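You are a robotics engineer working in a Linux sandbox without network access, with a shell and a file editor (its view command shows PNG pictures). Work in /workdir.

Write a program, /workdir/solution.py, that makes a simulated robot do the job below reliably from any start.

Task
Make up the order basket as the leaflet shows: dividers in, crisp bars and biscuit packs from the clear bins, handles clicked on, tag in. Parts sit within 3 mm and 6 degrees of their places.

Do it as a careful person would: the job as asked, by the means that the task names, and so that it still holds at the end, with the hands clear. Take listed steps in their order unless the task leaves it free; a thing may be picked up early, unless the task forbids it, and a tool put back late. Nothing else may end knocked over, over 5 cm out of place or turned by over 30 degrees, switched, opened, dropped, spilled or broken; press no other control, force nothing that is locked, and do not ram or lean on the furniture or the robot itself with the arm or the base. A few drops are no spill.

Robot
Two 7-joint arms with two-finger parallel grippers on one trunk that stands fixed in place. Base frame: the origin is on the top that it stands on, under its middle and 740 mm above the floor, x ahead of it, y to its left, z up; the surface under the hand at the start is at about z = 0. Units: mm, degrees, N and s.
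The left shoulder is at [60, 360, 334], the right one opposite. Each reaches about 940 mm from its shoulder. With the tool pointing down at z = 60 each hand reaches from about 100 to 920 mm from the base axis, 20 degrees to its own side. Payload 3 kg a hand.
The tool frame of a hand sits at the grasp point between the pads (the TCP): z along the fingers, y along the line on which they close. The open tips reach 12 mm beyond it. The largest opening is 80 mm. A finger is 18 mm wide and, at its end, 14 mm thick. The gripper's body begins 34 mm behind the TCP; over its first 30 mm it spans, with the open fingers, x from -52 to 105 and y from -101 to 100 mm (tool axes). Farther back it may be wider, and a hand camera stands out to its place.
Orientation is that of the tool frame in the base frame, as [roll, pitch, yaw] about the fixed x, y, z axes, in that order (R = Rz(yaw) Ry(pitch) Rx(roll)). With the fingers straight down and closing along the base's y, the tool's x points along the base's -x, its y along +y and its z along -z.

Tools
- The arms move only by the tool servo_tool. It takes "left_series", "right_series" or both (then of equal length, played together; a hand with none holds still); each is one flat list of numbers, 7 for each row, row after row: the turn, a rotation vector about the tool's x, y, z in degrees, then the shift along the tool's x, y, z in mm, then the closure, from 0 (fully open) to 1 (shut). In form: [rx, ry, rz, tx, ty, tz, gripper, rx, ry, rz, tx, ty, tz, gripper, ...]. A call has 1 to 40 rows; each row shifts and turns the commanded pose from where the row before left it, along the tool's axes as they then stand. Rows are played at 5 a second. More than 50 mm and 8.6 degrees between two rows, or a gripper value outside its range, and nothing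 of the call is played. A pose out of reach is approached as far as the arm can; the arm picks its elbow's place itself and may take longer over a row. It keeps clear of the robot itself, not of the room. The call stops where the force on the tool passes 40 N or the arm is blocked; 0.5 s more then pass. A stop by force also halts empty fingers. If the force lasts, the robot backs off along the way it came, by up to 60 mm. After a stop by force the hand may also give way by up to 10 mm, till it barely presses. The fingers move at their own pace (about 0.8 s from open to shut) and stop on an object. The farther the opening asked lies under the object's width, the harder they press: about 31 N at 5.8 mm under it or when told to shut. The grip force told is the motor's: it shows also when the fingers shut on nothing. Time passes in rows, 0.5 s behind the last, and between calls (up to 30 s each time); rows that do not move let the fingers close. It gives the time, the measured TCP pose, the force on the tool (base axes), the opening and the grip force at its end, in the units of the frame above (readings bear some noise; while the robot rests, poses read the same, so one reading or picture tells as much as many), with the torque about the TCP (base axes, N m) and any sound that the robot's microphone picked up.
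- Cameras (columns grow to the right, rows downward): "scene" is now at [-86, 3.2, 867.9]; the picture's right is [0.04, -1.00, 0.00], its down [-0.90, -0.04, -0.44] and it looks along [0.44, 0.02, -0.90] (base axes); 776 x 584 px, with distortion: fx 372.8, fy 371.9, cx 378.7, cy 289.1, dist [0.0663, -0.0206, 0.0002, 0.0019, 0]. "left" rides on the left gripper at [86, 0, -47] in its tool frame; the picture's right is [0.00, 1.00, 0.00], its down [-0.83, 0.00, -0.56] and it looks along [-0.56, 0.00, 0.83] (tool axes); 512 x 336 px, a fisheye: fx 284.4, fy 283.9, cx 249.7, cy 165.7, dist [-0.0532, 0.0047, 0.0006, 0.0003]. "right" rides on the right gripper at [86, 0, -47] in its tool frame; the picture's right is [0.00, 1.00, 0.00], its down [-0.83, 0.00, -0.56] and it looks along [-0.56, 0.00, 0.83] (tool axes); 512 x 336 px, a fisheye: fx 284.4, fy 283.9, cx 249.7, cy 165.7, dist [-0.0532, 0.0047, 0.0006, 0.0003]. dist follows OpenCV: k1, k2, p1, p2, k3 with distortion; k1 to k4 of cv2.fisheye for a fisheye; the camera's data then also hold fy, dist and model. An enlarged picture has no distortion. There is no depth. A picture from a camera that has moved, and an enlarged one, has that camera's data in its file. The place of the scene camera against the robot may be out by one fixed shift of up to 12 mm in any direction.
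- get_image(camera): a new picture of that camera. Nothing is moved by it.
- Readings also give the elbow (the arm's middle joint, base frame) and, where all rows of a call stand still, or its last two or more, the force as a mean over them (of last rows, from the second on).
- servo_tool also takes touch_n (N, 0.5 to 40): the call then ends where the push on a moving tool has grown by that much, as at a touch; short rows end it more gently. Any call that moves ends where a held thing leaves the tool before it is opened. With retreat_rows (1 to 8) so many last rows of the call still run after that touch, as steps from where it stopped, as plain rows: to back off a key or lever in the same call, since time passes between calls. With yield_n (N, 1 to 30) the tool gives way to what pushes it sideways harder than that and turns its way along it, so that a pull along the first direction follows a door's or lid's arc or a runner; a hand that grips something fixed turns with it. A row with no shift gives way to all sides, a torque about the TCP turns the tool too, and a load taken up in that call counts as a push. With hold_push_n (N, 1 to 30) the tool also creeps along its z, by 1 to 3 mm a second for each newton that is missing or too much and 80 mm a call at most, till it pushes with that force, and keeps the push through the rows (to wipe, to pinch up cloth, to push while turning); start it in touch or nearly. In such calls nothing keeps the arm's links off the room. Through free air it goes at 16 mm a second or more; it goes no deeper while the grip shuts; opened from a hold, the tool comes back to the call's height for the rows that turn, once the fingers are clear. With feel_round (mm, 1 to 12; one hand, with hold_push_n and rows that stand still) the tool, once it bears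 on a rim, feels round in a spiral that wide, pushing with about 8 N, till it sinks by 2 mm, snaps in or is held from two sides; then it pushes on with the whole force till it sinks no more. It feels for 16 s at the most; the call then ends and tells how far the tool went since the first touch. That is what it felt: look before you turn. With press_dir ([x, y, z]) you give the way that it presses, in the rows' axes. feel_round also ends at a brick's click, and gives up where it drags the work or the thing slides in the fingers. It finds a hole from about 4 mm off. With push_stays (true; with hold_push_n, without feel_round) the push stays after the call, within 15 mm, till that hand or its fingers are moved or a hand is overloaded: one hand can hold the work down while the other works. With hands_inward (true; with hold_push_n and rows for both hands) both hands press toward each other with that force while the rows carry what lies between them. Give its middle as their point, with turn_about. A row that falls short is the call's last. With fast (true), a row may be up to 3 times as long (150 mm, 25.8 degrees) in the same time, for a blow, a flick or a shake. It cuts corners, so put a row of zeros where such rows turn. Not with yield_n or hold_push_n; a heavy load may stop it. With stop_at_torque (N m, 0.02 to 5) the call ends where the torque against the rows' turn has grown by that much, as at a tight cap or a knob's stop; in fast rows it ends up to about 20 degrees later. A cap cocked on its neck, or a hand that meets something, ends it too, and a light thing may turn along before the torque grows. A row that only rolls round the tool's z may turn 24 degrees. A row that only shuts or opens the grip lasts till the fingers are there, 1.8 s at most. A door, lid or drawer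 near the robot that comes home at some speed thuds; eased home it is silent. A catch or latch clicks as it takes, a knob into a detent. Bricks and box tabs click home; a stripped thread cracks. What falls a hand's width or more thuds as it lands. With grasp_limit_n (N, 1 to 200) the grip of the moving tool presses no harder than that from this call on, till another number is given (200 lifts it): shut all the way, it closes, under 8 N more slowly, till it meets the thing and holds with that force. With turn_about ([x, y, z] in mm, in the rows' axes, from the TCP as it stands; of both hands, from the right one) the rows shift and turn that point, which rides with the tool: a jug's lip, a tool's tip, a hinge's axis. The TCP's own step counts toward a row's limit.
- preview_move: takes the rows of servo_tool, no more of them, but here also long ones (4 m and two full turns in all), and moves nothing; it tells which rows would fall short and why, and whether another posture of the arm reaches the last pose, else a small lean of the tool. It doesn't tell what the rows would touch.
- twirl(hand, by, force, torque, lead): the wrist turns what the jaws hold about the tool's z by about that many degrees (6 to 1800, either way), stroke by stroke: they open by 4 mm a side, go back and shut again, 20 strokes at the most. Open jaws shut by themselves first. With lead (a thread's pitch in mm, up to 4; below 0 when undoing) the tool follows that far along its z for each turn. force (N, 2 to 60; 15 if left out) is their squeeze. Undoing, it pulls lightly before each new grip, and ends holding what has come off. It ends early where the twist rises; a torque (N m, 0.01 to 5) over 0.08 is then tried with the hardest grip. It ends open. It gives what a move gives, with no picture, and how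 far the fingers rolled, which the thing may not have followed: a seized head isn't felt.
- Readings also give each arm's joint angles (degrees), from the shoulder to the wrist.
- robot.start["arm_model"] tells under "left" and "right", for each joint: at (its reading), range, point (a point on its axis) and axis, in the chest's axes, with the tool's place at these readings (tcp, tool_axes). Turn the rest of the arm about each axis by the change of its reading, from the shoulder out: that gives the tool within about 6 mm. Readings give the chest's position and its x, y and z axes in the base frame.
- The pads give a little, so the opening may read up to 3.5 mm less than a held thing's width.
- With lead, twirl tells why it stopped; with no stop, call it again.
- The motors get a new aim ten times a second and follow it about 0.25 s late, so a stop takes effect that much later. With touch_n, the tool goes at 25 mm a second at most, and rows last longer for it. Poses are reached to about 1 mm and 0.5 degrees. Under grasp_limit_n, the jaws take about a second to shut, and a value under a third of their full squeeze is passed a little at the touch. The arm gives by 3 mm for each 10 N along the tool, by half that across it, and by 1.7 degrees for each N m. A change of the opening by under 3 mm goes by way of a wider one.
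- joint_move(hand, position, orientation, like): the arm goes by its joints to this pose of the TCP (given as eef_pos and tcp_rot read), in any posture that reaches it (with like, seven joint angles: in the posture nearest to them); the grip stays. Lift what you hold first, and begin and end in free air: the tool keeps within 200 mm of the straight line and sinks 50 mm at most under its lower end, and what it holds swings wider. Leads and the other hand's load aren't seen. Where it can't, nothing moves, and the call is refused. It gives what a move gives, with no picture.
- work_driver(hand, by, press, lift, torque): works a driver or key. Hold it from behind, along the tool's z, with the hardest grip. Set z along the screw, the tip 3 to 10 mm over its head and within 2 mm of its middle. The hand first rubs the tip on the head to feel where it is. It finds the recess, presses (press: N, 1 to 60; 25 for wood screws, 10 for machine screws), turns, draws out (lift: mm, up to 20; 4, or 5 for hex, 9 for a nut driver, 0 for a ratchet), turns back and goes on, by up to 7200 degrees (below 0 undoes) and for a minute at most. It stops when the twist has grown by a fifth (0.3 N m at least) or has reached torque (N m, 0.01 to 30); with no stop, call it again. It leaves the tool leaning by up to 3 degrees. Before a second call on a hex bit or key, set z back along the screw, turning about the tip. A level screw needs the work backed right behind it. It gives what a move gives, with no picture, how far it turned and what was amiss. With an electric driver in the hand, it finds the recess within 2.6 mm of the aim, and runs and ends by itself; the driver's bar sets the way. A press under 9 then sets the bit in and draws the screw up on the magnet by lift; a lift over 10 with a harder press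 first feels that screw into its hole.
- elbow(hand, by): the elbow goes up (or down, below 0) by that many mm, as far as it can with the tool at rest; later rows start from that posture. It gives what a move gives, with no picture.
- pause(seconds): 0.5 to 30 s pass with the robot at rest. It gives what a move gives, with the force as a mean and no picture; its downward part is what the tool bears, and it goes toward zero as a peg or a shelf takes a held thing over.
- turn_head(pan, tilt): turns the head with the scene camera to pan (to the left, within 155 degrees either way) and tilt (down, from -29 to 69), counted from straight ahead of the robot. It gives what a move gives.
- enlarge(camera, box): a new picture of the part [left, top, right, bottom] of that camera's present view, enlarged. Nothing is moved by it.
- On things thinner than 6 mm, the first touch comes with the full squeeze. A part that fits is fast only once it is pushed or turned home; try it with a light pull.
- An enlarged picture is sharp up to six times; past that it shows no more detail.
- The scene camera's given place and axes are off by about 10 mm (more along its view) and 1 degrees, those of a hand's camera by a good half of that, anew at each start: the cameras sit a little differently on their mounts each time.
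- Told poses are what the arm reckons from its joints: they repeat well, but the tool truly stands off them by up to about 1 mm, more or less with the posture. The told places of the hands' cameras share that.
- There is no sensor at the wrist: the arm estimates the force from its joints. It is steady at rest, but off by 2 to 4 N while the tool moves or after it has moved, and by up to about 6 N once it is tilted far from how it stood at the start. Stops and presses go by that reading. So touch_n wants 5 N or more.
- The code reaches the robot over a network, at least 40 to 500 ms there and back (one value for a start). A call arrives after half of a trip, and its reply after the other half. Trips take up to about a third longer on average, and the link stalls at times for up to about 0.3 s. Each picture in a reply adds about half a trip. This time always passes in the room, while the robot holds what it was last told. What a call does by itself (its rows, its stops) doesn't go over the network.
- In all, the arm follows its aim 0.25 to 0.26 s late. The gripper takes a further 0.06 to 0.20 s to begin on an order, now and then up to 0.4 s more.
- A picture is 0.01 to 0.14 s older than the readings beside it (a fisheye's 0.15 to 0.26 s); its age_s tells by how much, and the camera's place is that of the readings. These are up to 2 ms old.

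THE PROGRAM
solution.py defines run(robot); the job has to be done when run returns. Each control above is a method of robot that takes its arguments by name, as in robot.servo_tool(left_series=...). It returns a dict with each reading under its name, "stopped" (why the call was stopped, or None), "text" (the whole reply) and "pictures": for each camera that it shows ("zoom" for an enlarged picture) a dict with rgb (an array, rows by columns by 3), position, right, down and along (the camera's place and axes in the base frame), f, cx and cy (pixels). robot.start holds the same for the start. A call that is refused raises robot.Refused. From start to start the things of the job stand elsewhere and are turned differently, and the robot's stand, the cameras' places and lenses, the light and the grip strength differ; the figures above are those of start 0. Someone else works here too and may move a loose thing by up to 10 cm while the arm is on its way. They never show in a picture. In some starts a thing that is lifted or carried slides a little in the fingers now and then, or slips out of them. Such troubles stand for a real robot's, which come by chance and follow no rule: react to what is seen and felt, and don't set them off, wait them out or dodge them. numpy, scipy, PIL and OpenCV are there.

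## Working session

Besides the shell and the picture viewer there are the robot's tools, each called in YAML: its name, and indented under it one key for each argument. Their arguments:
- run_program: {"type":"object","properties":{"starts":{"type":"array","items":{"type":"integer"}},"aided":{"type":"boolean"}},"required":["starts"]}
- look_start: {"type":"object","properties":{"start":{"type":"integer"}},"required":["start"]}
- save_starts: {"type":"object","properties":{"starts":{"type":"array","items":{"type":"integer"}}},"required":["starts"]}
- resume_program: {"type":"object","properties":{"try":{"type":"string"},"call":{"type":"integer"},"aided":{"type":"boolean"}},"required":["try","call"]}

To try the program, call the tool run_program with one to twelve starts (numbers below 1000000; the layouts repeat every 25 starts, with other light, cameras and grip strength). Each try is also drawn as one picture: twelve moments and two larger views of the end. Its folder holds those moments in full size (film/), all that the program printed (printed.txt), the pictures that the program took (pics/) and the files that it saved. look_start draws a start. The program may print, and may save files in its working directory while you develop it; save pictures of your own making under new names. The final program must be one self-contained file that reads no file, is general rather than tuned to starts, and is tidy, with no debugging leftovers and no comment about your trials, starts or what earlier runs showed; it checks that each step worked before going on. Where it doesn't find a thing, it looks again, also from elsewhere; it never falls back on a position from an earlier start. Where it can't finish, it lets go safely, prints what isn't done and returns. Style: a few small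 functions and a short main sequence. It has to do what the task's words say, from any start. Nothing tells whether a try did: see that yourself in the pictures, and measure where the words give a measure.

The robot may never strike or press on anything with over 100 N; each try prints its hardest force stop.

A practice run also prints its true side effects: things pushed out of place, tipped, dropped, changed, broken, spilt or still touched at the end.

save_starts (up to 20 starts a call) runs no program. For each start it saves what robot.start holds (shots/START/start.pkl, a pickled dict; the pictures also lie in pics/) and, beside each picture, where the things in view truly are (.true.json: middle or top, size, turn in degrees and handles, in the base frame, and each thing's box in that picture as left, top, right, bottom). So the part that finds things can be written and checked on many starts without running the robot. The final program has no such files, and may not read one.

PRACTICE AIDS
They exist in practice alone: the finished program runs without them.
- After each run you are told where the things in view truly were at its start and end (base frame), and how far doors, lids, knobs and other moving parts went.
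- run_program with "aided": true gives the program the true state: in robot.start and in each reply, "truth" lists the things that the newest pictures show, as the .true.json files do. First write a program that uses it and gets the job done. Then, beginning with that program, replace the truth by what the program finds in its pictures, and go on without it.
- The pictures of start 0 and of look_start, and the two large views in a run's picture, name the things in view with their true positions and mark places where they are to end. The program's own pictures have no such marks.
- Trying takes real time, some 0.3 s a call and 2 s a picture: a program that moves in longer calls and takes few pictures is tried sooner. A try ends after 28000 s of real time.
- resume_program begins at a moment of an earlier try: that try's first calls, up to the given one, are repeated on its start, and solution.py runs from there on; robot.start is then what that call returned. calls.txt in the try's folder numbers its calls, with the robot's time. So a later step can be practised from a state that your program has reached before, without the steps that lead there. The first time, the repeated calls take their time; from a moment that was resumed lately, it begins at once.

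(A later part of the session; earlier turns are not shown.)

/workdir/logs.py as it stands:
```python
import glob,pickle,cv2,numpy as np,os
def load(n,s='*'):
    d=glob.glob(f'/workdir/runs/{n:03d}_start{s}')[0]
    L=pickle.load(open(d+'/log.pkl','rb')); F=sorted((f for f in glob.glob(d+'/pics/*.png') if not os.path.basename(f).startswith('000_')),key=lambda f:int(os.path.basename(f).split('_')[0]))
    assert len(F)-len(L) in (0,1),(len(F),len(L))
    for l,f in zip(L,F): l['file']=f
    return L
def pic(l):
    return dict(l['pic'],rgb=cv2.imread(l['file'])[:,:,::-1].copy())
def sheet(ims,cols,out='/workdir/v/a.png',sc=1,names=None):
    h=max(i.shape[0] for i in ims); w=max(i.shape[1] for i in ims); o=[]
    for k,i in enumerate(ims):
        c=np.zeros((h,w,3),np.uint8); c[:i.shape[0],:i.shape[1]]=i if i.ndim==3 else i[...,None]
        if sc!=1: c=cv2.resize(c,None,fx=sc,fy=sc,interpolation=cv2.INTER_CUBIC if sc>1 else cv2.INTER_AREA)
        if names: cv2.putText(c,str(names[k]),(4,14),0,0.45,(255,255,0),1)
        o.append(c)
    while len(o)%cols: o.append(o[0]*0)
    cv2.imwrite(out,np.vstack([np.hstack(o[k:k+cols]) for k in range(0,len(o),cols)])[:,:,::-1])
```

run_program:
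  starts: [2000,2002,2004,2006,2008,2010,2012,2014,2016,2017,2019,2021]

```text
start 2000: the program ran to its end; ended at 1233 s after 514 calls; force stops 0; side effects: none; picture: runs/044_start2000/film.png
truly, at the start (base frame, mm): small order basket middle [317.0, 69.0, 39.0], turned -89.0 degrees; basket divider middle [468.0, 196.0, 46.0], turned -82.0 degrees; basket divider middle [505.0, -71.0, 46.0], turned -82.0 degrees; pick-up tag middle [487.0, 63.0, 34.0], turned -82.0 degrees; crisp bar middle [334.0, 496.0, 18.0], turned -87.0 degrees; crisp bar middle [335.0, 439.0, 18.0], turned -90.0 degrees; crisp bar middle [336.0, 382.0, 18.0], turned -88.0 degrees; crisp bar middle [132.0, 185.0, 14.0], turned 161.0 degrees; milk biscuit pack middle [93.0, 8.0, 15.0], turned 176.0 degrees; milk biscuit pack middle [309.0, -261.0, 19.0], turned -92.0 degrees; peach biscuit pack middle [218.0, -345.0, 19.0], turned -92.0 degrees; peach biscuit pack middle [619.0, -248.0, 15.0], turned -60.0 degrees; clip-on handle middle [465.0, 430.0, 53.0], turned 4.0 degrees; clip-on handle middle [450.0, -267.0, 53.0], turned -4.0 degrees; leaflet middle [660.0, 51.0, 133.0], turned -89.0 degrees; left handle holder middle [465.0, 430.0, 10.0], turned -86.0 degrees
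truly, at the end (base frame, mm): small order basket middle [310.0, 71.0, 39.0], turned -88.0 degrees; basket divider middle [308.0, 150.0, 42.0], turned -178.0 degrees; basket divider middle [311.0, -7.0, 42.0], turned -178.0 degrees; pick-up tag middle [390.0, 74.0, 92.0], turned -88.0 degrees; crisp bar middle [310.0, 53.0, 18.0], turned 92.0 degrees; crisp bar middle [308.0, 89.0, 18.0], turned -88.0 degrees; crisp bar middle [312.0, 15.0, 18.0], turned -88.0 degrees; crisp bar middle [307.0, 127.0, 18.0], turned -88.0 degrees; milk biscuit pack middle [272.0, 197.0, 19.0], turned 1.0 degrees; milk biscuit pack middle [340.0, 199.0, 19.0], turned -178.0 degrees; peach biscuit pack middle [280.0, -55.0, 19.0], turned 1.0 degrees; peach biscuit pack middle [348.0, -55.0, 19.0], turned 2.0 degrees; clip-on handle middle [311.0, 15.0, 111.0], turned -88.0 degrees; clip-on handle middle [308.0, 127.0, 111.0], turned -88.0 degrees
The basket is made up.

start 2002: the program ran to its end; ended at 1118 s after 504 calls; force stops 0; side effects: none; picture: runs/044_start2002/film.png
truly, at the start (base frame, mm): small order basket middle [320.0, -208.0, 39.0], turned -86.0 degrees; basket divider middle [483.0, -58.0, 46.0], turned -82.0 degrees; basket divider middle [523.0, -325.0, 46.0], turned -82.0 degrees; pick-up tag middle [503.0, -192.0, 34.0], turned -82.0 degrees; crisp bar middle [618.0, 131.0, 14.0], turned -7.0 degrees; crisp bar middle [269.0, 167.0, 18.0], turned -8.0 degrees; crisp bar middle [113.0, 66.0, 14.0], turned -143.0 degrees; crisp bar middle [317.0, 72.0, 18.0], turned -92.0 degrees; milk biscuit pack middle [303.0, -560.0, 19.0], turned -104.0 degrees; milk biscuit pack middle [355.0, -468.0, 19.0], turned -92.0 degrees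; peach biscuit pack middle [376.0, -660.0, 15.0], turned 70.0 degrees; clip-on handle middle [451.0, 143.0, 53.0], turned -4.0 degrees; clip-on handle middle [500.0, -559.0, 53.0], turned -19.0 degrees; right handle holder middle [500.0, -559.0, 10.0], turned -109.0 degrees; leaflet middle [674.0, -195.0, 133.0], turned -90.0 degrees; low biscuit pack bin middle [310.0, -510.0, 18.0], turned -90.0 degrees
truly, at the end (base frame, mm): small order basket middle [319.0, -209.0, 39.0], turned -86.0 degrees; basket divider middle [313.0, -130.0, 42.0], turned 4.0 degrees; basket divider middle [325.0, -287.0, 42.0], turned -176.0 degrees; pick-up tag middle [400.0, -202.0, 92.0], turned -86.0 degrees; crisp bar middle [315.0, -152.0, 18.0], turned 94.0 degrees; crisp bar middle [319.0, -226.0, 18.0], turned 94.0 degrees; crisp bar middle [323.0, -264.0, 18.0], turned -86.0 degrees; crisp bar middle [318.0, -189.0, 18.0], turned -87.0 degrees; milk biscuit pack middle [275.0, -85.0, 19.0], turned 4.0 degrees; milk biscuit pack middle [343.0, -81.0, 19.0], turned -174.0 degrees; peach biscuit pack middle [294.0, -336.0, 19.0], turned -176.0 degrees; peach biscuit pack middle [363.0, -331.0, 19.0], turned -176.0 degrees; clip-on handle middle [315.0, -153.0, 111.0], turned 94.0 degrees; clip-on handle middle [323.0, -264.0, 111.0], turned 94.0 degrees
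The basket is made up.

start 2004: the program ran to its end; ended at 1136 s after 502 calls; force stops 0; side effects: none; picture: runs/044_start2004/film.png
truly, at the start (base frame, mm): small order basket middle [332.0, -6.0, 39.0], turned -90.0 degrees; basket divider middle [470.0, 155.0, 46.0], turned -90.0 degrees; basket divider middle [468.0, -115.0, 46.0], turned -90.0 degrees; pick-up tag middle [469.0, 20.0, 34.0], turned -90.0 degrees; crisp bar middle [331.0, 425.0, 18.0], turned -94.0 degrees; crisp bar middle [90.0, 122.0, 14.0], turned 139.0 degrees; crisp bar middle [318.0, 311.0, 18.0], turned -95.0 degrees; crisp bar middle [143.0, -19.0, 14.0], turned -19.0 degrees; milk biscuit pack middle [276.0, -305.0, 19.0], turned 110.0 degrees; milk biscuit pack middle [134.0, -147.0, 15.0], turned -28.0 degrees; peach biscuit pack middle [612.0, -330.0, 15.0], turned -21.0 degrees; peach biscuit pack middle [227.0, -469.0, 15.0], turned 67.0 degrees; clip-on handle middle [498.0, 366.0, 53.0], turned -10.0 degrees; clip-on handle middle [453.0, -344.0, 53.0], turned 5.0 degrees; leaflet middle [648.0, -43.0, 133.0], turned -94.0 degrees; left handle holder middle [498.0, 366.0, 10.0], turned -100.0 degrees
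truly, at the end (base frame, mm): small order basket middle [330.0, -5.0, 39.0], turned -90.0 degrees; basket divider middle [330.0, -84.0, 42.0], turned 0.0 degrees; basket divider middle [330.0, 73.0, 42.0], turned 0.0 degrees; pick-up tag middle [411.0, -5.0, 92.0], turned -90.0 degrees; crisp bar middle [330.0, 13.0, 18.0], turned -89.0 degrees; crisp bar middle [331.0, -63.0, 18.0], turned -90.0 degrees; crisp bar middle [331.0, 50.0, 18.0], turned -88.0 degrees; crisp bar middle [328.0, -23.0, 18.0], turned 89.0 degrees; milk biscuit pack middle [295.0, 120.0, 19.0], turned 179.0 degrees; milk biscuit pack middle [362.0, 122.0, 19.0], turned 0.0 degrees; peach biscuit pack middle [365.0, -130.0, 19.0], turned 1.0 degrees; peach biscuit pack middle [296.0, -131.0, 19.0], turned -178.0 degrees; clip-on handle middle [330.0, -61.0, 111.0], turned 90.0 degrees; clip-on handle middle [329.0, 51.0, 111.0], turned -89.0 degrees
Step 4: the arm was stopped: out of reach
The basket is made up.

start 2006: the program ran to its end; ended at 2346 s after 1051 calls; force stops 0; side effects: none; picture: runs/044_start2006/film.png
truly, at the start (base frame, mm): small order basket middle [172.0, 61.0, 39.0], turned -93.0 degrees; basket divider middle [430.0, 231.0, 46.0], turned -91.0 degrees; basket divider middle [424.0, -39.0, 46.0], turned -91.0 degrees; pick-up tag middle [427.0, 96.0, 34.0], turned -91.0 degrees; crisp bar middle [241.0, 532.0, 18.0], turned -88.0 degrees; crisp bar middle [289.0, 385.0, 18.0], turned 176.0 degrees; crisp bar middle [324.0, 624.0, 14.0], turned 54.0 degrees; crisp bar middle [528.0, 416.0, 14.0], turned -135.0 degrees; milk biscuit pack middle [333.0, 44.0, 15.0], turned 175.0 degrees; milk biscuit pack middle [319.0,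 -179.0, 19.0], turned -4.0 degrees; peach biscuit pack middle [114.0, -207.0, 15.0], turned 118.0 degrees; peach biscuit pack middle [246.0, -356.0, 15.0], turned 66.0 degrees; clip-on handle middle [412.0, 440.0, 53.0], turned -13.0 degrees; clip-on handle middle [437.0, -245.0, 53.0], turned 15.0 degrees; grooved post middle [210.0, 665.0, 100.0], turned 90.0 degrees; right handle holder middle [437.0, -245.0, 10.0], turned -75.0 degrees
truly, at the end (base frame, mm): small order basket middle [176.0, 62.0, 39.0], turned -92.0 degrees; basket divider middle [172.0, -17.0, 42.0], turned -2.0 degrees; basket divider middle [178.0, 141.0, 42.0], turned -2.0 degrees; pick-up tag middle [482.0, 37.0, 2.0], turned -178.0 degrees; crisp bar middle [176.0, 79.0, 18.0], turned -92.0 degrees; crisp bar middle [176.0, 43.0, 18.0], turned 86.0 degrees; crisp bar middle [174.0, 6.0, 18.0], turned -92.0 degrees; crisp bar middle [177.0, 117.0, 18.0], turned -92.0 degrees; milk biscuit pack middle [216.0, 186.0, 19.0], turned -2.0 degrees; milk biscuit pack middle [147.0, 188.0, 19.0], turned 178.0 degrees; peach biscuit pack middle [137.0, -63.0, 19.0], turned -3.0 degrees; peach biscuit pack middle [204.0, -66.0, 19.0], turned 176.0 degrees; clip-on handle middle [173.0, 6.0, 111.0], turned 88.0 degrees; clip-on handle middle [178.0, 118.0, 111.0], turned -92.0 degrees; grooved post middle [210.0, 735.0, 100.0], turned -90.0 degrees; grooved post middle [210.0, 665.0, 100.0], turned 90.0 degrees
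Step 13: the tag has slid in the fingers
Step 13: the tag is not where it was
Step 13: no tag was found within reach
Step 13: no tag was found within reach
Step 13: no tag was found within reach
Step 13: no tag was found within reach
Step 13: no tag was found within reach
Step 13: no tag was found within reach
Step 13: no tag was found within reach
Step 13: no tag was found within reach
Step 13: no tag was found within reach
Step 13: no tag was found within reach
Not done: tag

start 2008: the program ran to its end; ended at 1342 s after 631 calls; force stops 0; side effects: none; picture: runs/044_start2008/film.png
truly, at the start (base frame, mm): small order basket middle [330.0, -193.0, 39.0], turned -88.0 degrees; basket divider middle [479.0, -57.0, 46.0], turned -81.0 degrees; basket divider middle [519.0, -324.0, 46.0], turned -81.0 degrees; pick-up tag middle [499.0, -190.0, 34.0], turned -81.0 degrees; crisp bar middle [386.0, 308.0, 14.0], turned 100.0 degrees; crisp bar middle [315.0, 179.0, 18.0], turned -91.0 degrees; crisp bar middle [130.0, -83.0, 14.0], turned 24.0 degrees; crisp bar middle [315.0, 65.0, 18.0], turned -92.0 degrees; milk biscuit pack middle [263.0, -478.0, 19.0], turned -100.0 degrees; milk biscuit pack middle [84.0, -201.0, 15.0], turned 109.0 degrees; peach biscuit pack middle [245.0, -560.0, 19.0], turned -104.0 degrees; peach biscuit pack middle [352.0, -533.0, 19.0], turned -17.0 degrees; clip-on handle middle [538.0, 155.0, 53.0], turned -5.0 degrees; clip-on handle middle [505.0, -532.0, 53.0], turned -1.0 degrees; right handle holder middle [505.0, -532.0, 10.0], turned -91.0 degrees; low biscuit pack bin middle [298.0, -529.0, 18.0], turned -102.0 degrees
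truly, at the end (base frame, mm): small order basket middle [337.0, -195.0, 39.0], turned -86.0 degrees; basket divider middle [342.0, -274.0, 42.0], turned 4.0 degrees; basket divider middle [331.0, -116.0, 42.0], turned -176.0 degrees; pick-up tag middle [417.0, -190.0, 92.0], turned -86.0 degrees; crisp bar middle [333.0, -140.0, 18.0], turned -86.0 degrees; crisp bar middle [331.0, -251.0, 18.0], turned 94.0 degrees; crisp bar middle [336.0, -177.0, 18.0], turned 94.0 degrees; crisp bar middle [338.0, -213.0, 18.0], turned 93.0 degrees; milk biscuit pack middle [361.0, -67.0, 19.0], turned 4.0 degrees; milk biscuit pack middle [294.0, -70.0, 19.0], turned 3.0 degrees; peach biscuit pack middle [379.0, -317.0, 19.0], turned 4.0 degrees; peach biscuit pack middle [310.0, -322.0, 19.0], turned 3.0 degrees; clip-on handle middle [333.0, -139.0, 111.0], turned 94.0 degrees; clip-on handle middle [317.0, -249.0, 47.0], turned 95.0 degrees
Step 1: the arm was stopped: stopped in row 3 (left hand): the held thing left the tool; the commanded pose is now the measured one
Step 12: the handle is not in its place
Step 12: the handle is not in its place
Step 12: the handle is not in its place
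Step 12: the handle is not in its place
Step 13: the tag has slid in the fingers
Step 4: the hand finds no way to the bar
Step 4: the hand finds no way to the bar
Step 4: the hand finds no way to the bar
Not done: bar, handle

start 2010: the program ran to its end; ended at 1397 s after 575 calls; force stops 0; side effects: none; picture: runs/044_start2010/film.png
truly, at the start (base frame, mm): small order basket middle [310.0, 112.0, 39.0], turned -85.0 degrees; basket divider middle [516.0, 249.0, 46.0], turned -93.0 degrees; basket divider middle [501.0, -20.0, 46.0], turned -93.0 degrees; pick-up tag middle [509.0, 114.0, 34.0], turned -93.0 degrees; crisp bar middle [376.0, 620.0, 14.0], turned -102.0 degrees; crisp bar middle [332.0, 500.0, 18.0], turned -95.0 degrees; crisp bar middle [330.0, 384.0, 18.0], turned 107.0 degrees; crisp bar middle [601.0, 459.0, 14.0], turned 30.0 degrees; milk biscuit pack middle [326.0, -239.0, 19.0], turned -77.0 degrees; milk biscuit pack middle [574.0, -187.0, 15.0], turned -158.0 degrees; peach biscuit pack middle [220.0, -331.0, 15.0], turned -96.0 degrees; peach biscuit pack middle [104.0, -176.0, 15.0], turned -19.0 degrees; clip-on handle middle [461.0, 459.0, 53.0], turned 0.0 degrees; clip-on handle middle [456.0, -256.0, 53.0], turned 1.0 degrees; left handle holder middle [461.0, 459.0, 10.0], turned -90.0 degrees; leaflet middle [659.0, 101.0, 133.0], turned -90.0 degrees
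truly, at the end (base frame, mm): small order basket middle [305.0, 116.0, 39.0], turned -85.0 degrees; basket divider middle [313.0, 37.0, 42.0], turned -175.0 degrees; basket divider middle [298.0, 194.0, 42.0], turned -175.0 degrees; pick-up tag middle [386.0, 124.0, 92.0], turned -85.0 degrees; crisp bar middle [307.0, 97.0, 18.0], turned -85.0 degrees; crisp bar middle [310.0, 60.0, 18.0], turned 94.0 degrees; crisp bar middle [304.0, 134.0, 18.0], turned 96.0 degrees; crisp bar middle [300.0, 172.0, 18.0], turned 94.0 degrees; milk biscuit pack middle [257.0, 239.0, 19.0], turned -176.0 degrees; milk biscuit pack middle [326.0, 245.0, 19.0], turned -175.0 degrees; peach biscuit pack middle [282.0, -13.0, 19.0], turned 8.0 degrees; peach biscuit pack middle [350.0, -7.0, 19.0], turned 5.0 degrees; clip-on handle middle [310.0, 60.0, 111.0], turned 95.0 degrees; clip-on handle middle [300.0, 172.0, 111.0], turned -85.0 degrees
Step 12: the handle has slid in the fingers
The basket is made up.

start 2012: the program ran to its end; ended at 1651 s after 579 calls; force stops 0; side effects: none; picture: runs/044_start2012/film.png
truly, at the start (base frame, mm): small order basket middle [330.0, -87.0, 39.0], turned -87.0 degrees; basket divider middle [479.0, 53.0, 46.0], turned -89.0 degrees; basket divider middle [484.0, -217.0, 46.0], turned -89.0 degrees; pick-up tag middle [482.0, -82.0, 34.0], turned -89.0 degrees; crisp bar middle [325.0, 352.0, 18.0], turned -86.0 degrees; crisp bar middle [326.0, 295.0, 18.0], turned -89.0 degrees; crisp bar middle [120.0, 127.0, 14.0], turned -22.0 degrees; crisp bar middle [322.0, 164.0, 18.0], turned 96.0 degrees; milk biscuit pack middle [364.0, -592.0, 15.0], turned -128.0 degrees; milk biscuit pack middle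 [109.0, -125.0, 15.0], turned 23.0 degrees; peach biscuit pack middle [362.0, -435.0, 19.0], turned -88.0 degrees; clip-on handle middle [485.0, 260.0, 53.0], turned 18.0 degrees; clip-on handle middle [484.0, -475.0, 53.0], turned -15.0 degrees; leaflet middle [640.0, -109.0, 133.0], turned -96.0 degrees; left handle holder middle [485.0, 260.0, 10.0], turned -72.0 degrees; divider holder middle [482.0, -82.0, 10.0], turned -89.0 degrees
truly, at the end (base frame, mm): small order basket middle [325.0, -89.0, 39.0], turned -87.0 degrees; basket divider middle [321.0, -10.0, 42.0], turned 3.0 degrees; basket divider middle [330.0, -168.0, 42.0], turned 3.0 degrees; pick-up tag middle [406.0, -84.0, 92.0], turned -87.0 degrees; crisp bar middle [328.0, -144.0, 18.0], turned 93.0 degrees; crisp bar middle [322.0, -34.0, 18.0], turned -85.0 degrees; crisp bar middle [323.0, -72.0, 18.0], turned -87.0 degrees; crisp bar middle [326.0, -107.0, 18.0], turned -86.0 degrees; milk biscuit pack middle [350.0, 40.0, 19.0], turned 4.0 degrees; milk biscuit pack middle [283.0, 34.0, 19.0], turned 3.0 degrees; peach biscuit pack middle [299.0, -216.0, 19.0], turned -177.0 degrees; peach biscuit pack middle [365.0, -213.0, 19.0], turned 3.0 degrees; clip-on handle middle [321.0, -34.0, 111.0], turned 93.0 degrees; clip-on handle middle [328.0, -145.0, 111.0], turned 93.0 degrees
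Step 6: something is in the way of the fingers
Step 6: the fingers missed the bar
Step 6: something is in the way of the fingers
Step 6: the bar is not where it was
Step 6: something is in the way of the fingers
Step 6: the fingers missed the bar
Step 6: the bar is not where it was
The basket is made up.

start 2014: the program ran to its end; ended at 1044 s after 489 calls; force stops 0; side effects: none; picture: runs/044_start2014/film.png
truly, at the start (base frame, mm): small order basket middle [320.0, -195.0, 39.0], turned -90.0 degrees; basket divider middle [451.0, -44.0, 46.0], turned -90.0 degrees; basket divider middle [453.0, -314.0, 46.0], turned -90.0 degrees; pick-up tag middle [452.0, -179.0, 34.0], turned -90.0 degrees; crisp bar middle [397.0, 161.0, 14.0], turned 16.0 degrees; crisp bar middle [262.0, 217.0, 18.0], turned -94.0 degrees; crisp bar middle [182.0, -140.0, 14.0], turned -7.0 degrees; crisp bar middle [255.0, 103.0, 18.0], turned -95.0 degrees; milk biscuit pack middle [530.0, -427.0, 15.0], turned -179.0 degrees; milk biscuit pack middle [348.0, -479.0, 19.0], turned 120.0 degrees; peach biscuit pack middle [177.0, -485.0, 15.0], turned 129.0 degrees; peach biscuit pack middle [357.0, -563.0, 19.0], turned -93.0 degrees; clip-on handle middle [520.0, 179.0, 53.0], turned -21.0 degrees; clip-on handle middle [463.0, -548.0, 53.0], turned 2.0 degrees; right handle holder middle [463.0, -548.0, 10.0], turned -88.0 degrees; low biscuit pack bin middle [315.0, -517.0, 18.0], turned -95.0 degrees
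truly, at the end (base frame, mm): small order basket middle [322.0, -195.0, 39.0], turned -89.0 degrees; basket divider middle [322.0, -274.0, 42.0], turned -179.0 degrees; basket divider middle [321.0, -117.0, 42.0], turned 1.0 degrees; pick-up tag middle [403.0, -195.0, 92.0], turned -89.0 degrees; crisp bar middle [320.0, -177.0, 18.0], turned -89.0 degrees; crisp bar middle [320.0, -138.0, 18.0], turned 91.0 degrees; crisp bar middle [322.0, -212.0, 18.0], turned 90.0 degrees; crisp bar middle [321.0, -251.0, 18.0], turned -89.0 degrees; milk biscuit pack middle [286.0, -70.0, 19.0], turned 180.0 degrees; milk biscuit pack middle [354.0, -70.0, 19.0], turned 180.0 degrees; peach biscuit pack middle [290.0, -321.0, 19.0], turned 0.0 degrees; peach biscuit pack middle [357.0, -320.0, 19.0], turned 1.0 degrees; clip-on handle middle [321.0, -139.0, 111.0], turned 91.0 degrees; clip-on handle middle [322.0, -251.0, 111.0], turned -89.0 degrees
The basket is made up.

start 2016: the program ran to its end; ended at 2520 s after 1069 calls; force stops 0; side effects: none; picture: runs/044_start2016/film.png
truly, at the start (base frame, mm): small order basket middle [279.0, -339.0, 39.0], turned -92.0 degrees; basket divider middle [471.0, -213.0, 46.0], turned -100.0 degrees; basket divider middle [424.0, -478.0, 46.0], turned -100.0 degrees; pick-up tag middle [448.0, -345.0, 34.0], turned -100.0 degrees; crisp bar middle [350.0, 152.0, 14.0], turned 80.0 degrees; crisp bar middle [265.0, 29.0, 18.0], turned -91.0 degrees; crisp bar middle [265.0, -28.0, 18.0], turned -88.0 degrees; crisp bar middle [37.0, -164.0, 14.0], turned 13.0 degrees; milk biscuit pack middle [64.0, -692.0, 15.0], turned 132.0 degrees; milk biscuit pack middle [288.0, -661.0, 19.0], turned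 -57.0 degrees; peach biscuit pack middle [5.0, -510.0, 15.0], turned -101.0 degrees; peach biscuit pack middle [256.0, -768.0, 19.0], turned -80.0 degrees; clip-on handle middle [494.0, -8.0, 53.0], turned -30.0 degrees; clip-on handle middle [467.0, -712.0, 53.0], turned -27.0 degrees; left handle holder middle [494.0, -8.0, 10.0], turned -120.0 degrees; leaflet middle [624.0, -345.0, 133.0], turned -90.0 degrees
truly, at the end (base frame, mm): small order basket middle [277.0, -338.0, 39.0], turned -92.0 degrees; basket divider middle [275.0, -416.0, 42.0], turned -2.0 degrees; basket divider middle [280.0, -260.0, 42.0], turned 178.0 degrees; pick-up tag middle [448.0, -345.0, 34.0], turned -100.0 degrees; crisp bar middle [279.0, -281.0, 18.0], turned -92.0 degrees; crisp bar middle [277.0, -319.0, 18.0], turned 87.0 degrees; crisp bar middle [275.0, -394.0, 18.0], turned -92.0 degrees; crisp bar middle [276.0, -358.0, 18.0], turned -92.0 degrees; milk biscuit pack middle [316.0, -214.0, 19.0], turned -2.0 degrees; milk biscuit pack middle [247.0, -213.0, 19.0], turned 178.0 degrees; peach biscuit pack middle [240.0, -463.0, 19.0], turned -1.0 degrees; peach biscuit pack middle [307.0, -465.0, 19.0], turned 179.0 degrees; clip-on handle middle [548.0, 32.0, 17.0], turned 168.0 degrees; clip-on handle middle [279.0, -282.0, 111.0], turned 88.0 degrees; decimal point tile middle [199.0, 861.0, 43.0], turned -90.0 degrees; number one tile middle [199.0, 927.0, 43.0], turned -90.0 degrees
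Step 11: the arm was stopped: stopped in row 7 (right hand): the held thing left the tool; the commanded pose is now the measured one
Step 11: the handle has slid in the fingers
Step 12: the handle is not where it was
Step 12: no handle was found within reach
Step 12: no handle was found within reach
Step 12: no handle was found within reach
Step 12: no handle was found within reach
Step 12: no handle was found within reach
Step 12: no handle was found within reach
Step 12: no handle was found within reach
Step 12: no handle was found within reach
Step 12: no handle was found within reach
Step 12: no handle was found within reach
Step 12: no handle was found within reach
Not done: handle, tag

start 2017: the program ran to its end; ended at 1168 s after 531 calls; force stops 0; side effects: none; picture: runs/044_start2017/film.png
truly, at the start (base frame, mm): small order basket middle [325.0, -373.0, 39.0], turned -91.0 degrees; basket divider middle [499.0, -277.0, 46.0], turned -94.0 degrees; basket divider middle [478.0, -547.0, 46.0], turned -94.0 degrees; pick-up tag middle [488.0, -412.0, 34.0], turned -94.0 degrees; crisp bar middle [305.0, 76.0, 18.0], turned -93.0 degrees; crisp bar middle [300.0, 19.0, 18.0], turned -96.0 degrees; crisp bar middle [294.0, -38.0, 18.0], turned -94.0 degrees; crisp bar middle [289.0, -94.0, 18.0], turned -97.0 degrees; milk biscuit pack middle [348.0, -732.0, 19.0], turned -28.0 degrees; milk biscuit pack middle [56.0, -672.0, 15.0], turned 82.0 degrees; peach biscuit pack middle [301.0, -887.0, 15.0], turned 8.0 degrees; peach biscuit pack middle [133.0, -515.0, 15.0], turned -158.0 degrees; clip-on handle middle [490.0, -63.0, 53.0], turned -5.0 degrees; clip-on handle middle [513.0, -767.0, 53.0], turned 13.0 degrees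; left handle holder middle [490.0, -63.0, 10.0], turned -95.0 degrees; divider holder middle [488.0, -412.0, 10.0], turned -94.0 degrees
truly, at the end (base frame, mm): small order basket middle [323.0, -369.0, 39.0], turned -91.0 degrees; basket divider middle [325.0, -291.0, 42.0], turned 179.0 degrees; basket divider middle [323.0, -448.0, 42.0], turned 180.0 degrees; pick-up tag middle [404.0, -370.0, 92.0], turned -91.0 degrees; crisp bar middle [325.0, -350.0, 18.0], turned 89.0 degrees; crisp bar middle [323.0, -426.0, 18.0], turned 89.0 degrees; crisp bar middle [323.0, -313.0, 18.0], turned -91.0 degrees; crisp bar middle [322.0, -388.0, 18.0], turned 88.0 degrees; milk biscuit pack middle [358.0, -243.0, 19.0], turned 179.0 degrees; milk biscuit pack middle [292.0, -245.0, 19.0], turned 179.0 degrees; peach biscuit pack middle [355.0, -496.0, 19.0], turned -1.0 degrees; peach biscuit pack middle [287.0, -495.0, 19.0], turned 179.0 degrees; clip-on handle middle [323.0, -425.0, 111.0], turned -91.0 degrees; clip-on handle middle [324.0, -313.0, 111.0], turned -91.0 degrees; decimal point tile middle [249.0, 811.0, 43.0], turned -90.0 degrees; number one tile middle [249.0, 877.0, 43.0], turned -90.0 degrees
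Step 13: there is no room for the hand
Step 4: the hand finds no way to the bar
Step 5: the hand finds no way to the bar
The basket is made up.

start 2019: the program ran to its end; ended at 1049 s after 476 calls; force stops 0; side effects: none; picture: runs/044_start2019/film.png
truly, at the start (base frame, mm): small order basket middle [352.0, -506.0, 39.0], turned -92.0 degrees; basket divider middle [513.0, -374.0, 46.0], turned -93.0 degrees; basket divider middle [498.0, -644.0, 46.0], turned -93.0 degrees; pick-up tag middle [506.0, -509.0, 34.0], turned -93.0 degrees; crisp bar middle [600.0, -169.0, 14.0], turned -24.0 degrees; crisp bar middle [335.0, -144.0, 18.0], turned 102.0 degrees; crisp bar middle [185.0, -128.0, 14.0], turned 13.0 degrees; crisp bar middle [337.0, -226.0, 18.0], turned -95.0 degrees; milk biscuit pack middle [117.0, -589.0, 15.0], turned 54.0 degrees; milk biscuit pack middle [355.0, -768.0, 19.0], turned -92.0 degrees; peach biscuit pack middle [69.0, -775.0, 15.0], turned -4.0 degrees; peach biscuit pack middle [127.0, -929.0, 15.0], turned 141.0 degrees; clip-on handle middle [465.0, -150.0, 53.0], turned 0.0 degrees; clip-on handle middle [506.0, -863.0, 53.0], turned 25.0 degrees; left handle holder middle [465.0, -150.0, 10.0], turned -90.0 degrees; name board middle [475.0, 185.0, 44.0], turned -90.0 degrees
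truly, at the end (base frame, mm): small order basket middle [347.0, -505.0, 39.0], turned -93.0 degrees; basket divider middle [352.0, -426.0, 42.0], turned 177.0 degrees; basket divider middle [344.0, -584.0, 42.0], turned 178.0 degrees; pick-up tag middle [429.0, -508.0, 92.0], turned -93.0 degrees; crisp bar middle [350.0, -449.0, 18.0], turned 87.0 degrees; crisp bar middle [348.0, -488.0, 18.0], turned 87.0 degrees; crisp bar middle [345.0, -560.0, 18.0], turned -93.0 degrees; crisp bar middle [347.0, -523.0, 18.0], turned -91.0 degrees; milk biscuit pack middle [318.0, -377.0, 19.0], turned -3.0 degrees; milk biscuit pack middle [388.0, -379.0, 19.0], turned -3.0 degrees; peach biscuit pack middle [375.0, -631.0, 19.0], turned -3.0 degrees; peach biscuit pack middle [307.0, -630.0, 19.0], turned -3.0 degrees; clip-on handle middle [345.0, -561.0, 111.0], turned -92.0 degrees; clip-on handle middle [350.0, -449.0, 111.0], turned 87.0 degrees; number one tile middle [249.0, 777.0, 43.0], turned -90.0 degrees
The basket is made up.

start 2021: the program ran to its end; ended at 1419 s after 548 calls; force stops 0; side effects: none; picture: runs/044_start2021/film.png
truly, at the start (base frame, mm): small order basket middle [326.0, -478.0, 39.0], turned -93.0 degrees; basket divider middle [492.0, -354.0, 46.0], turned -85.0 degrees; basket divider middle [514.0, -623.0, 46.0], turned -85.0 degrees; pick-up tag middle [503.0, -489.0, 34.0], turned -85.0 degrees; crisp bar middle [167.0, -40.0, 18.0], turned -74.0 degrees; crisp bar middle [181.0, -96.0, 18.0], turned -77.0 degrees; crisp bar middle [195.0, -151.0, 18.0], turned -75.0 degrees; crisp bar middle [208.0, -206.0, 18.0], turned -78.0 degrees; milk biscuit pack middle [185.0, -899.0, 15.0], turned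 -39.0 degrees; milk biscuit pack middle [167.0, -670.0, 15.0], turned -154.0 degrees; peach biscuit pack middle [349.0, -990.0, 15.0], turned -125.0 degrees; peach biscuit pack middle [370.0, -891.0, 19.0], turned -82.0 degrees; clip-on handle middle [422.0, -104.0, 53.0], turned 8.0 degrees; clip-on handle middle [505.0, -876.0, 53.0], turned 14.0 degrees; left handle holder middle [422.0, -104.0, 10.0], turned -82.0 degrees; name board middle [475.0, 185.0, 44.0], turned -90.0 degrees
truly, at the end (base frame, mm): small order basket middle [323.0, -478.0, 39.0], turned -92.0 degrees; basket divider middle [327.0, -400.0, 42.0], turned 177.0 degrees; basket divider middle [320.0, -557.0, 42.0], turned 178.0 degrees; pick-up tag middle [405.0, -482.0, 92.0], turned -93.0 degrees; crisp bar middle [326.0, -421.0, 18.0], turned 86.0 degrees; crisp bar middle [321.0, -534.0, 18.0], turned 88.0 degrees; crisp bar middle [323.0, -460.0, 18.0], turned -91.0 degrees; crisp bar middle [322.0, -497.0, 18.0], turned -92.0 degrees; milk biscuit pack middle [293.0, -350.0, 19.0], turned -2.0 degrees; milk biscuit pack middle [362.0, -353.0, 19.0], turned -4.0 degrees; peach biscuit pack middle [350.0, -606.0, 19.0], turned 178.0 degrees; peach biscuit pack middle [285.0, -602.0, 19.0], turned 178.0 degrees; clip-on handle middle [326.0, -422.0, 111.0], turned -92.0 degrees; clip-on handle middle [321.0, -534.0, 111.0], turned -93.0 degrees; number one tile middle [249.0, 777.0, 43.0], turned -90.0 degrees
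Step 7: the milk is not where it was
Step 8: no milk was found within reach
The basket is made up.
```

```bash
cd /workdir && cp solution.py final_044.py && cp -r src src_044 && for s in 2006 2008 2016 2010; do echo == $s; ls runs/044_start$s | tr '\n' ' '; wc -l < runs/044_start$s/calls.txt; ls runs/044_start$s/pics/*.png | wc -l; done; cat runs/044_start2006/pics/000_left.json | head -c 600; echo; sed -n 470,560p runs/044_start2006/calls.txt | awk '{printf "%s:%s:%s ",$1,$2,substr($4,1,3)}'; echo; ls runs/044_start2006/pics/*.png | xargs -n1 basename | sort -n | awk -F_ '$1>440 && $1<640' | tr '\n' ' '
```

```text
== 2006
calls.txt film film.png pics printed.txt solution.py 1050
232
== 2008
calls.txt film film.png pics printed.txt solution.py 630
128
== 2016
calls.txt film film.png pics printed.txt solution.py 1066
219
== 2010
calls.txt film film.png pics printed.txt solution.py 575
99
{"position": [326.7, 560.6, 412.1], "right": [-0.0008, 1.0, -0.0012], "down": [0.8271, 0.0013, 0.562], "along": [0.562, -0.0005, -0.8271], "f": 284.4, "cx": 249.7, "cy": 165.7, "fy": 283.9, "dist": [-0.0532, 0.0047, 0.0006, 0.0003], "model": "fisheye", "age_s": 0.242}
470:1133.9:joi 471:1134.0:get 472:1136.5:joi 473:1138.7:joi 474:1138.8:get 475:1141.7:joi 476:1141.8:get 477:1144.3:joi 478:1144.3:get 479:1146.8:joi 480:1146.9:get 481:1150.4:joi 482:1152.9:joi 483:1153.0:get 484:1155.8:ser 485:1159.1:joi 486:1160.6:ser 487:1164.2:ser 488:1166.1:ser 489:1167.5:ser 490:1169.8:ser 491:1173.0:joi 492:1176.5:joi 493:1176.6:get 494:1179.8:joi 495:1182.4:joi 496:1182.4:get 497:1185.0:ser 498:1188.2:joi 499:1191.3:joi 500:1193.7:joi 501:1195.8:joi 502:1197.0:ser 503:1197.1:get 504:1199.5:ser 505:1200.3:ser 506:1202.5:ser 507:1203.5:ser 508:1204.7:ser 509:1206.5:ser 510:1211.5:joi 511:1211.6:get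 512:1213.2:ser 513:1213.2:get 514:1214.6:ser 515:1217.9:ser 516:1219.6:ser 517:1220.6:ser 518:1221.8:ser 519:1223.2:ser 520:1224.6:ser 521:1224.6:get 522:1226.9:ser 523:1229.2:joi 524:1231.6:joi 525:1234.0:joi 526:1236.1:joi 527:1238.2:joi 528:1239.6:ser 529:1239.7:get 530:1242.4:ser 531:1243.2:ser 532:1245.3:ser 533:1246.5:ser 534:1247.7:ser 535:1249.5:ser 536:1250.8:joi 537:1253.9:joi 538:1256.8:joi 539:1256.9:get 540:1258.3:ser 541:1258.4:get 542:1259.7:ser 543:1263.0:ser 544:1264.5:ser 545:1265.5:ser 546:1266.7:ser 547:1268.1:ser 548:1269.4:ser 549:1269.5:get 550:1271.0:ser 551:1273.4:joi 552:1275.8:joi 553:1278.2:joi 554:1279.7:joi 555:1282.2:joi 556:1284.4:joi 557:1286.0:joi 558:1288.2:ser 559:1288.3:get 560:1291.0:ser 
446_right.png 449_right.png 460_right.png 463_right.png 468_right.png 477_right.png 483_right.png 492_right.png 501_left.png 510_left.png 516_left.png 518_left.png 520_left.png 523_left.png 525_left.png 527_left.png 530_left.png 533_left.png 543_left.png 546_left.png 553_right.png 562_right.png 564_right.png 572_right.png 580_left.png 590_left.png 592_left.png 600_left.png 611_right.png 627_left.png 632_right.png 635_right.png 637_right.png 639_right.png 
```

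```bash
cd /workdir && python3 score.py <<'EOF'
2000 310 71 -88 308 150 -178 311 -7 -178 390 74 -88 310 53 92 308 89 -88 312 15 -88 307 127 -88 272 197 1 340 199 -178 280 -55 1 348 -55 2 311 15 -88 308 127 -88
2002 319 -209 -86 313 -130 4 325 -287 -176 400 -202 -86 315 -152 94 319 -226 94 323 -264 -86 318 -189 -87 275 -85 4 343 -81 -174 294 -336 -176 363 -331 -176 315 -153 94 323 -264 94
2004 330 -5 -90 330 -84 0 330 73 0 411 -5 -90 330 13 -89 331 -63 -90 331 50 -88 328 -23 89 295 120 179 362 122 0 365 -130 1 296 -131 -178 330 -61 90 329 51 -89
2010 305 116 -85 313 37 -175 298 194 -175 386 124 -85 307 97 -85 310 60 94 304 134 96 300 172 94 257 239 -176 326 245 -175 282 -13 8 350 -7 5 310 60 95 300 172 -85
2012 325 -89 -87 321 -10 3 330 -168 3 406 -84 -87 328 -144 93 322 -34 -85 323 -72 -87 326 -107 -86 350 40 4 283 34 3 299 -216 -177 365 -213 3 321 -34 93 328 -145 93
2014 322 -195 -89 322 -274 -179 321 -117 1 403 -195 -89 320 -177 -89 320 -138 91 322 -212 90 321 -251 -89 286 -70 180 354 -70 180 290 -321 0 357 -320 1 321 -139 91 322 -251 -89
2017 323 -369 -91 325 -291 179 323 -448 180 404 -370 -91 325 -350 89 323 -426 89 323 -313 -91 322 -388 88 358 -243 179 292 -245 179 355 -496 -1 287 -495 179 323 -425 -91 324 -313 -91
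2019 347 -505 -93 352 -426 177 344 -584 178 429 -508 -93 350 -449 87 348 -488 87 345 -560 -93 347 -523 -91 318 -377 -3 388 -379 -3 375 -631 -3 307 -630 -3 345 -561 -92 350 -449 87
2021 323 -478 -92 327 -400 177 320 -557 178 405 -482 -93 326 -421 86 321 -534 88 323 -460 -91 322 -497 -92 293 -350 -2 362 -353 -4 350 -606 178 285 -602 178 326 -422 -92 321 -534 -93
EOF
```

```text
2000 OK  worst 1.4 mm 1 deg | div 0.7/1.4  tag 0.8  bar 0.7/1.4/0.6/1.1  milk 1.0/1.0  peach 1.0/1.3  handle 0.4/0.0
2002 OK  worst 2.0 mm 2 deg | div 0.2/0.5  tag 0.8  bar 0.6/2.0/0.8/1.1  milk 1.0/0.8  peach 0.9/1.2  handle 0.2/0.6
2004 OK  worst 2.0 mm 2 deg | div 0.0/1.0  tag 0.2  bar 0.8/2.0/1.8/2.0  milk 1.1/1.8  peach 1.3/0.2  handle 0.0/0.7
2010 OK  worst 2.9 mm 3 deg | div 0.9/0.7  tag 0.6  bar 0.4/0.2/1.0/0.1  milk 2.9/1.6  peach 0.8/0.8  handle 0.3/0.2
2012 OK  worst 2.1 mm 2 deg | div 0.7/0.5  tag 0.5  bar 1.3/1.1/1.8/0.9  milk 2.1/1.0  peach 1.2/1.1  handle 1.0/0.1
2014 OK  worst 1.8 mm 1 deg | div 0.6/0.9  tag 0.8  bar 1.7/1.4/1.8/1.4  milk 0.7/1.3  peach 1.0/0.7  handle 0.2/0.4
2017 OK  worst 2.7 mm 1 deg | div 1.2/0.8  tag 0.3  bar 1.5/0.9/1.1/1.1  milk 1.1/2.7  peach 0.8/0.8  handle 0.5/0.0
2019 OK  worst 1.8 mm 2 deg | div 0.8/0.4  tag 1.1  bar 0.3/1.8/1.2/0.8  milk 1.5/1.8  peach 1.4/0.9  handle 0.3/0.1
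2021 OK  worst 2.2 mm 2 deg | div 1.0/0.1  tag 1.0  bar 0.9/0.3/1.3/0.6  milk 1.7/0.7  peach 2.2/1.0  handle 0.4/0.0
```

```bash
cd /workdir && cat > um.py <<'EOF'
import glob,os,sys,cv2,json,numpy as np
from logs import sheet
def pics(r,s):
    d=f'/workdir/runs/{r:03d}_start{s}'
    C=[l.split() for l in open(d+'/calls.txt') if l.strip() and l.split()[0].isdigit()]
    G=[int(c[0]) for c in C if c[3]=='get_image']
    F=sorted((f for f in glob.glob(d+'/pics/*.png') if not os.path.basename(f).startswith('000_')),key=lambda f:int(os.path.basename(f).split('_')[0]))
    return C,list(zip(G,F)),len(G),len(F)
if __name__=='__main__':
    ims=[];names=[]
    for a in sys.argv[1:]:
        r,s,lo,hi=map(int,a.split(':')); C,P,g,f=pics(r,s)
        for n,fn in P:
            if lo<=n<=hi: ims.append(cv2.imread(fn)[:,:,::-1]); names.append(f'{s}:{n}')
    print(names); sheet(ims,3,names=names,sc=1)
EOF
python3 - <<'EOF'
from um import *
for s,lo,hi in ((2006,556,600),(2008,440,580),(2016,440,530),(2010,470,540)):
    C,P,g,f=pics(44,s); print(s,g,f)
    print(' '.join((f'[{c[0]}]' if c[3]=='get_image' else c[3][0]+'%.1f'%(float(c[1])-float(p[1]))) for p,c in zip(C,C[1:]) if lo<=int(c[0])<=hi))
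EOF
rm -f v/a.png; python3 um.py 44:2006:556:600
```

```text
2006 229 229
j2.2 j1.6 s2.2 [559] s2.7 s0.7 s2.2 s1.0 s1.2 s1.7 s1.1 s1.3 j2.3 j2.7 j2.5 j3.3 j2.1 j2.2 s1.4 [575] s3.5 j2.8 j3.3 j2.8 [580] j2.2 j1.9 [583] j2.1 [585] j2.5 [587] j1.5 [589] j2.0 [591] j3.0 j3.8 j2.0 j2.2 j2.1 [597] j2.3 j2.4 [600]
2008 125 125
s1.3 [441] j2.6 j1.8 j1.7 [445] j2.7 j1.9 [448] j2.7 j2.2 j2.2 [452] j2.7 j3.3 [455] j2.6 j2.4 [458] s16.8 s1.4 [461] j2.6 j1.5 [464] j2.8 j2.0 [467] j2.7 j3.8 [470] j2.7 j3.2 [473] j2.7 j2.4 [476] s17.1 s1.4 [479] j2.7 j1.5 [482] j2.7 j2.0 [485] j2.7 j3.7 [488] j2.7 j3.5 [491] j2.7 j2.4 [494] s16.6 s1.3 [497] j2.7 j1.4 [500] j2.7 j2.0 [503] j2.7 j3.7 [506] j2.7 j3.3 [509] j2.8 j2.3 [512] s17.1 s1.3 j2.6 j3.5 s1.1 [518] s2.4 s0.7 s2.2 s1.2 s1.1 s1.8 s1.1 j2.6 j1.0 s2.5 s3.2 s1.0 s1.1 s1.6 s3.5 j3.2 j2.6 j1.1 j1.8 j1.8 j1.1 s1.2 [541] s2.5 s0.7 s2.2 s0.9 s1.2 s1.7 j2.6 j1.2 [550] s1.4 [552] s1.2 s2.9 s1.8 s0.9 s1.2 s1.4 s1.4 [560] j1.9 j3.1 [563] j2.3 j4.6 [566] j2.4 j2.5 [569] j2.2 j1.8 [572] s2.7 j1.8 j1.6 [576] j2.4 j4.3 [579] j2.3
2016 216 216
s1.3 s1.8 [442] j1.9 j1.7 j1.7 j2.3 j2.4 j2.2 [449] j2.3 j1.8 [452] j2.2 j2.2 j2.2 [456] j2.2 j2.1 j1.8 j2.8 [461] j2.2 j2.3 j2.2 [465] j2.3 j2.8 j2.6 [469] s14.5 j1.6 j2.3 j2.1 j2.2 j2.1 s1.9 s3.7 s1.5 s1.4 s1.7 j1.7 j2.5 j2.5 [484] j2.3 j2.8 j2.6 [488] s2.2 j1.7 j1.3 j2.7 j2.8 j1.2 s1.4 [496] s2.9 s1.0 s2.4 s1.3 s1.4 s2.4 s0.9 s2.9 j1.7 j2.2 j2.1 j2.2 j2.2 s1.6 [511] s3.3 s1.0 s2.5 s1.2 s1.4 s1.2 s1.5 s2.4 j1.7 j2.1 j2.0 s1.0 j1.6 j2.2 j1.9 s3.6 s3.3 s1.2 s1.4
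2010 96 96
s1.3 s1.7 s1.5 [473] s2.1 j2.6 j3.1 j2.6 j3.1 j2.1 s2.3 [481] s3.0 s1.0 s2.4 s1.2 s1.3 s2.1 s1.0 j2.5 j1.2 s2.7 s3.5 s1.2 s1.4 s1.8 s1.5 j1.8 j5.3 s1.6 [500] s2.9 s1.0 s2.5 s1.4 s1.4 s1.9 j1.8 j4.8 [509] s2.6 [511] s1.6 s3.5 s1.9 s1.3 s1.4 s1.6 s1.6 [519] s2.9 j1.7 j3.8 s1.7 [524] s3.0 s1.0 s2.4 s1.2 s1.4 s2.0 j1.8 j1.9 [533] s1.8 [535] s1.6 s2.3 s2.6 s2.1 s1.3
['2006:559', '2006:575', '2006:580', '2006:583', '2006:585', '2006:587', '2006:589', '2006:591', '2006:597', '2006:600']
```

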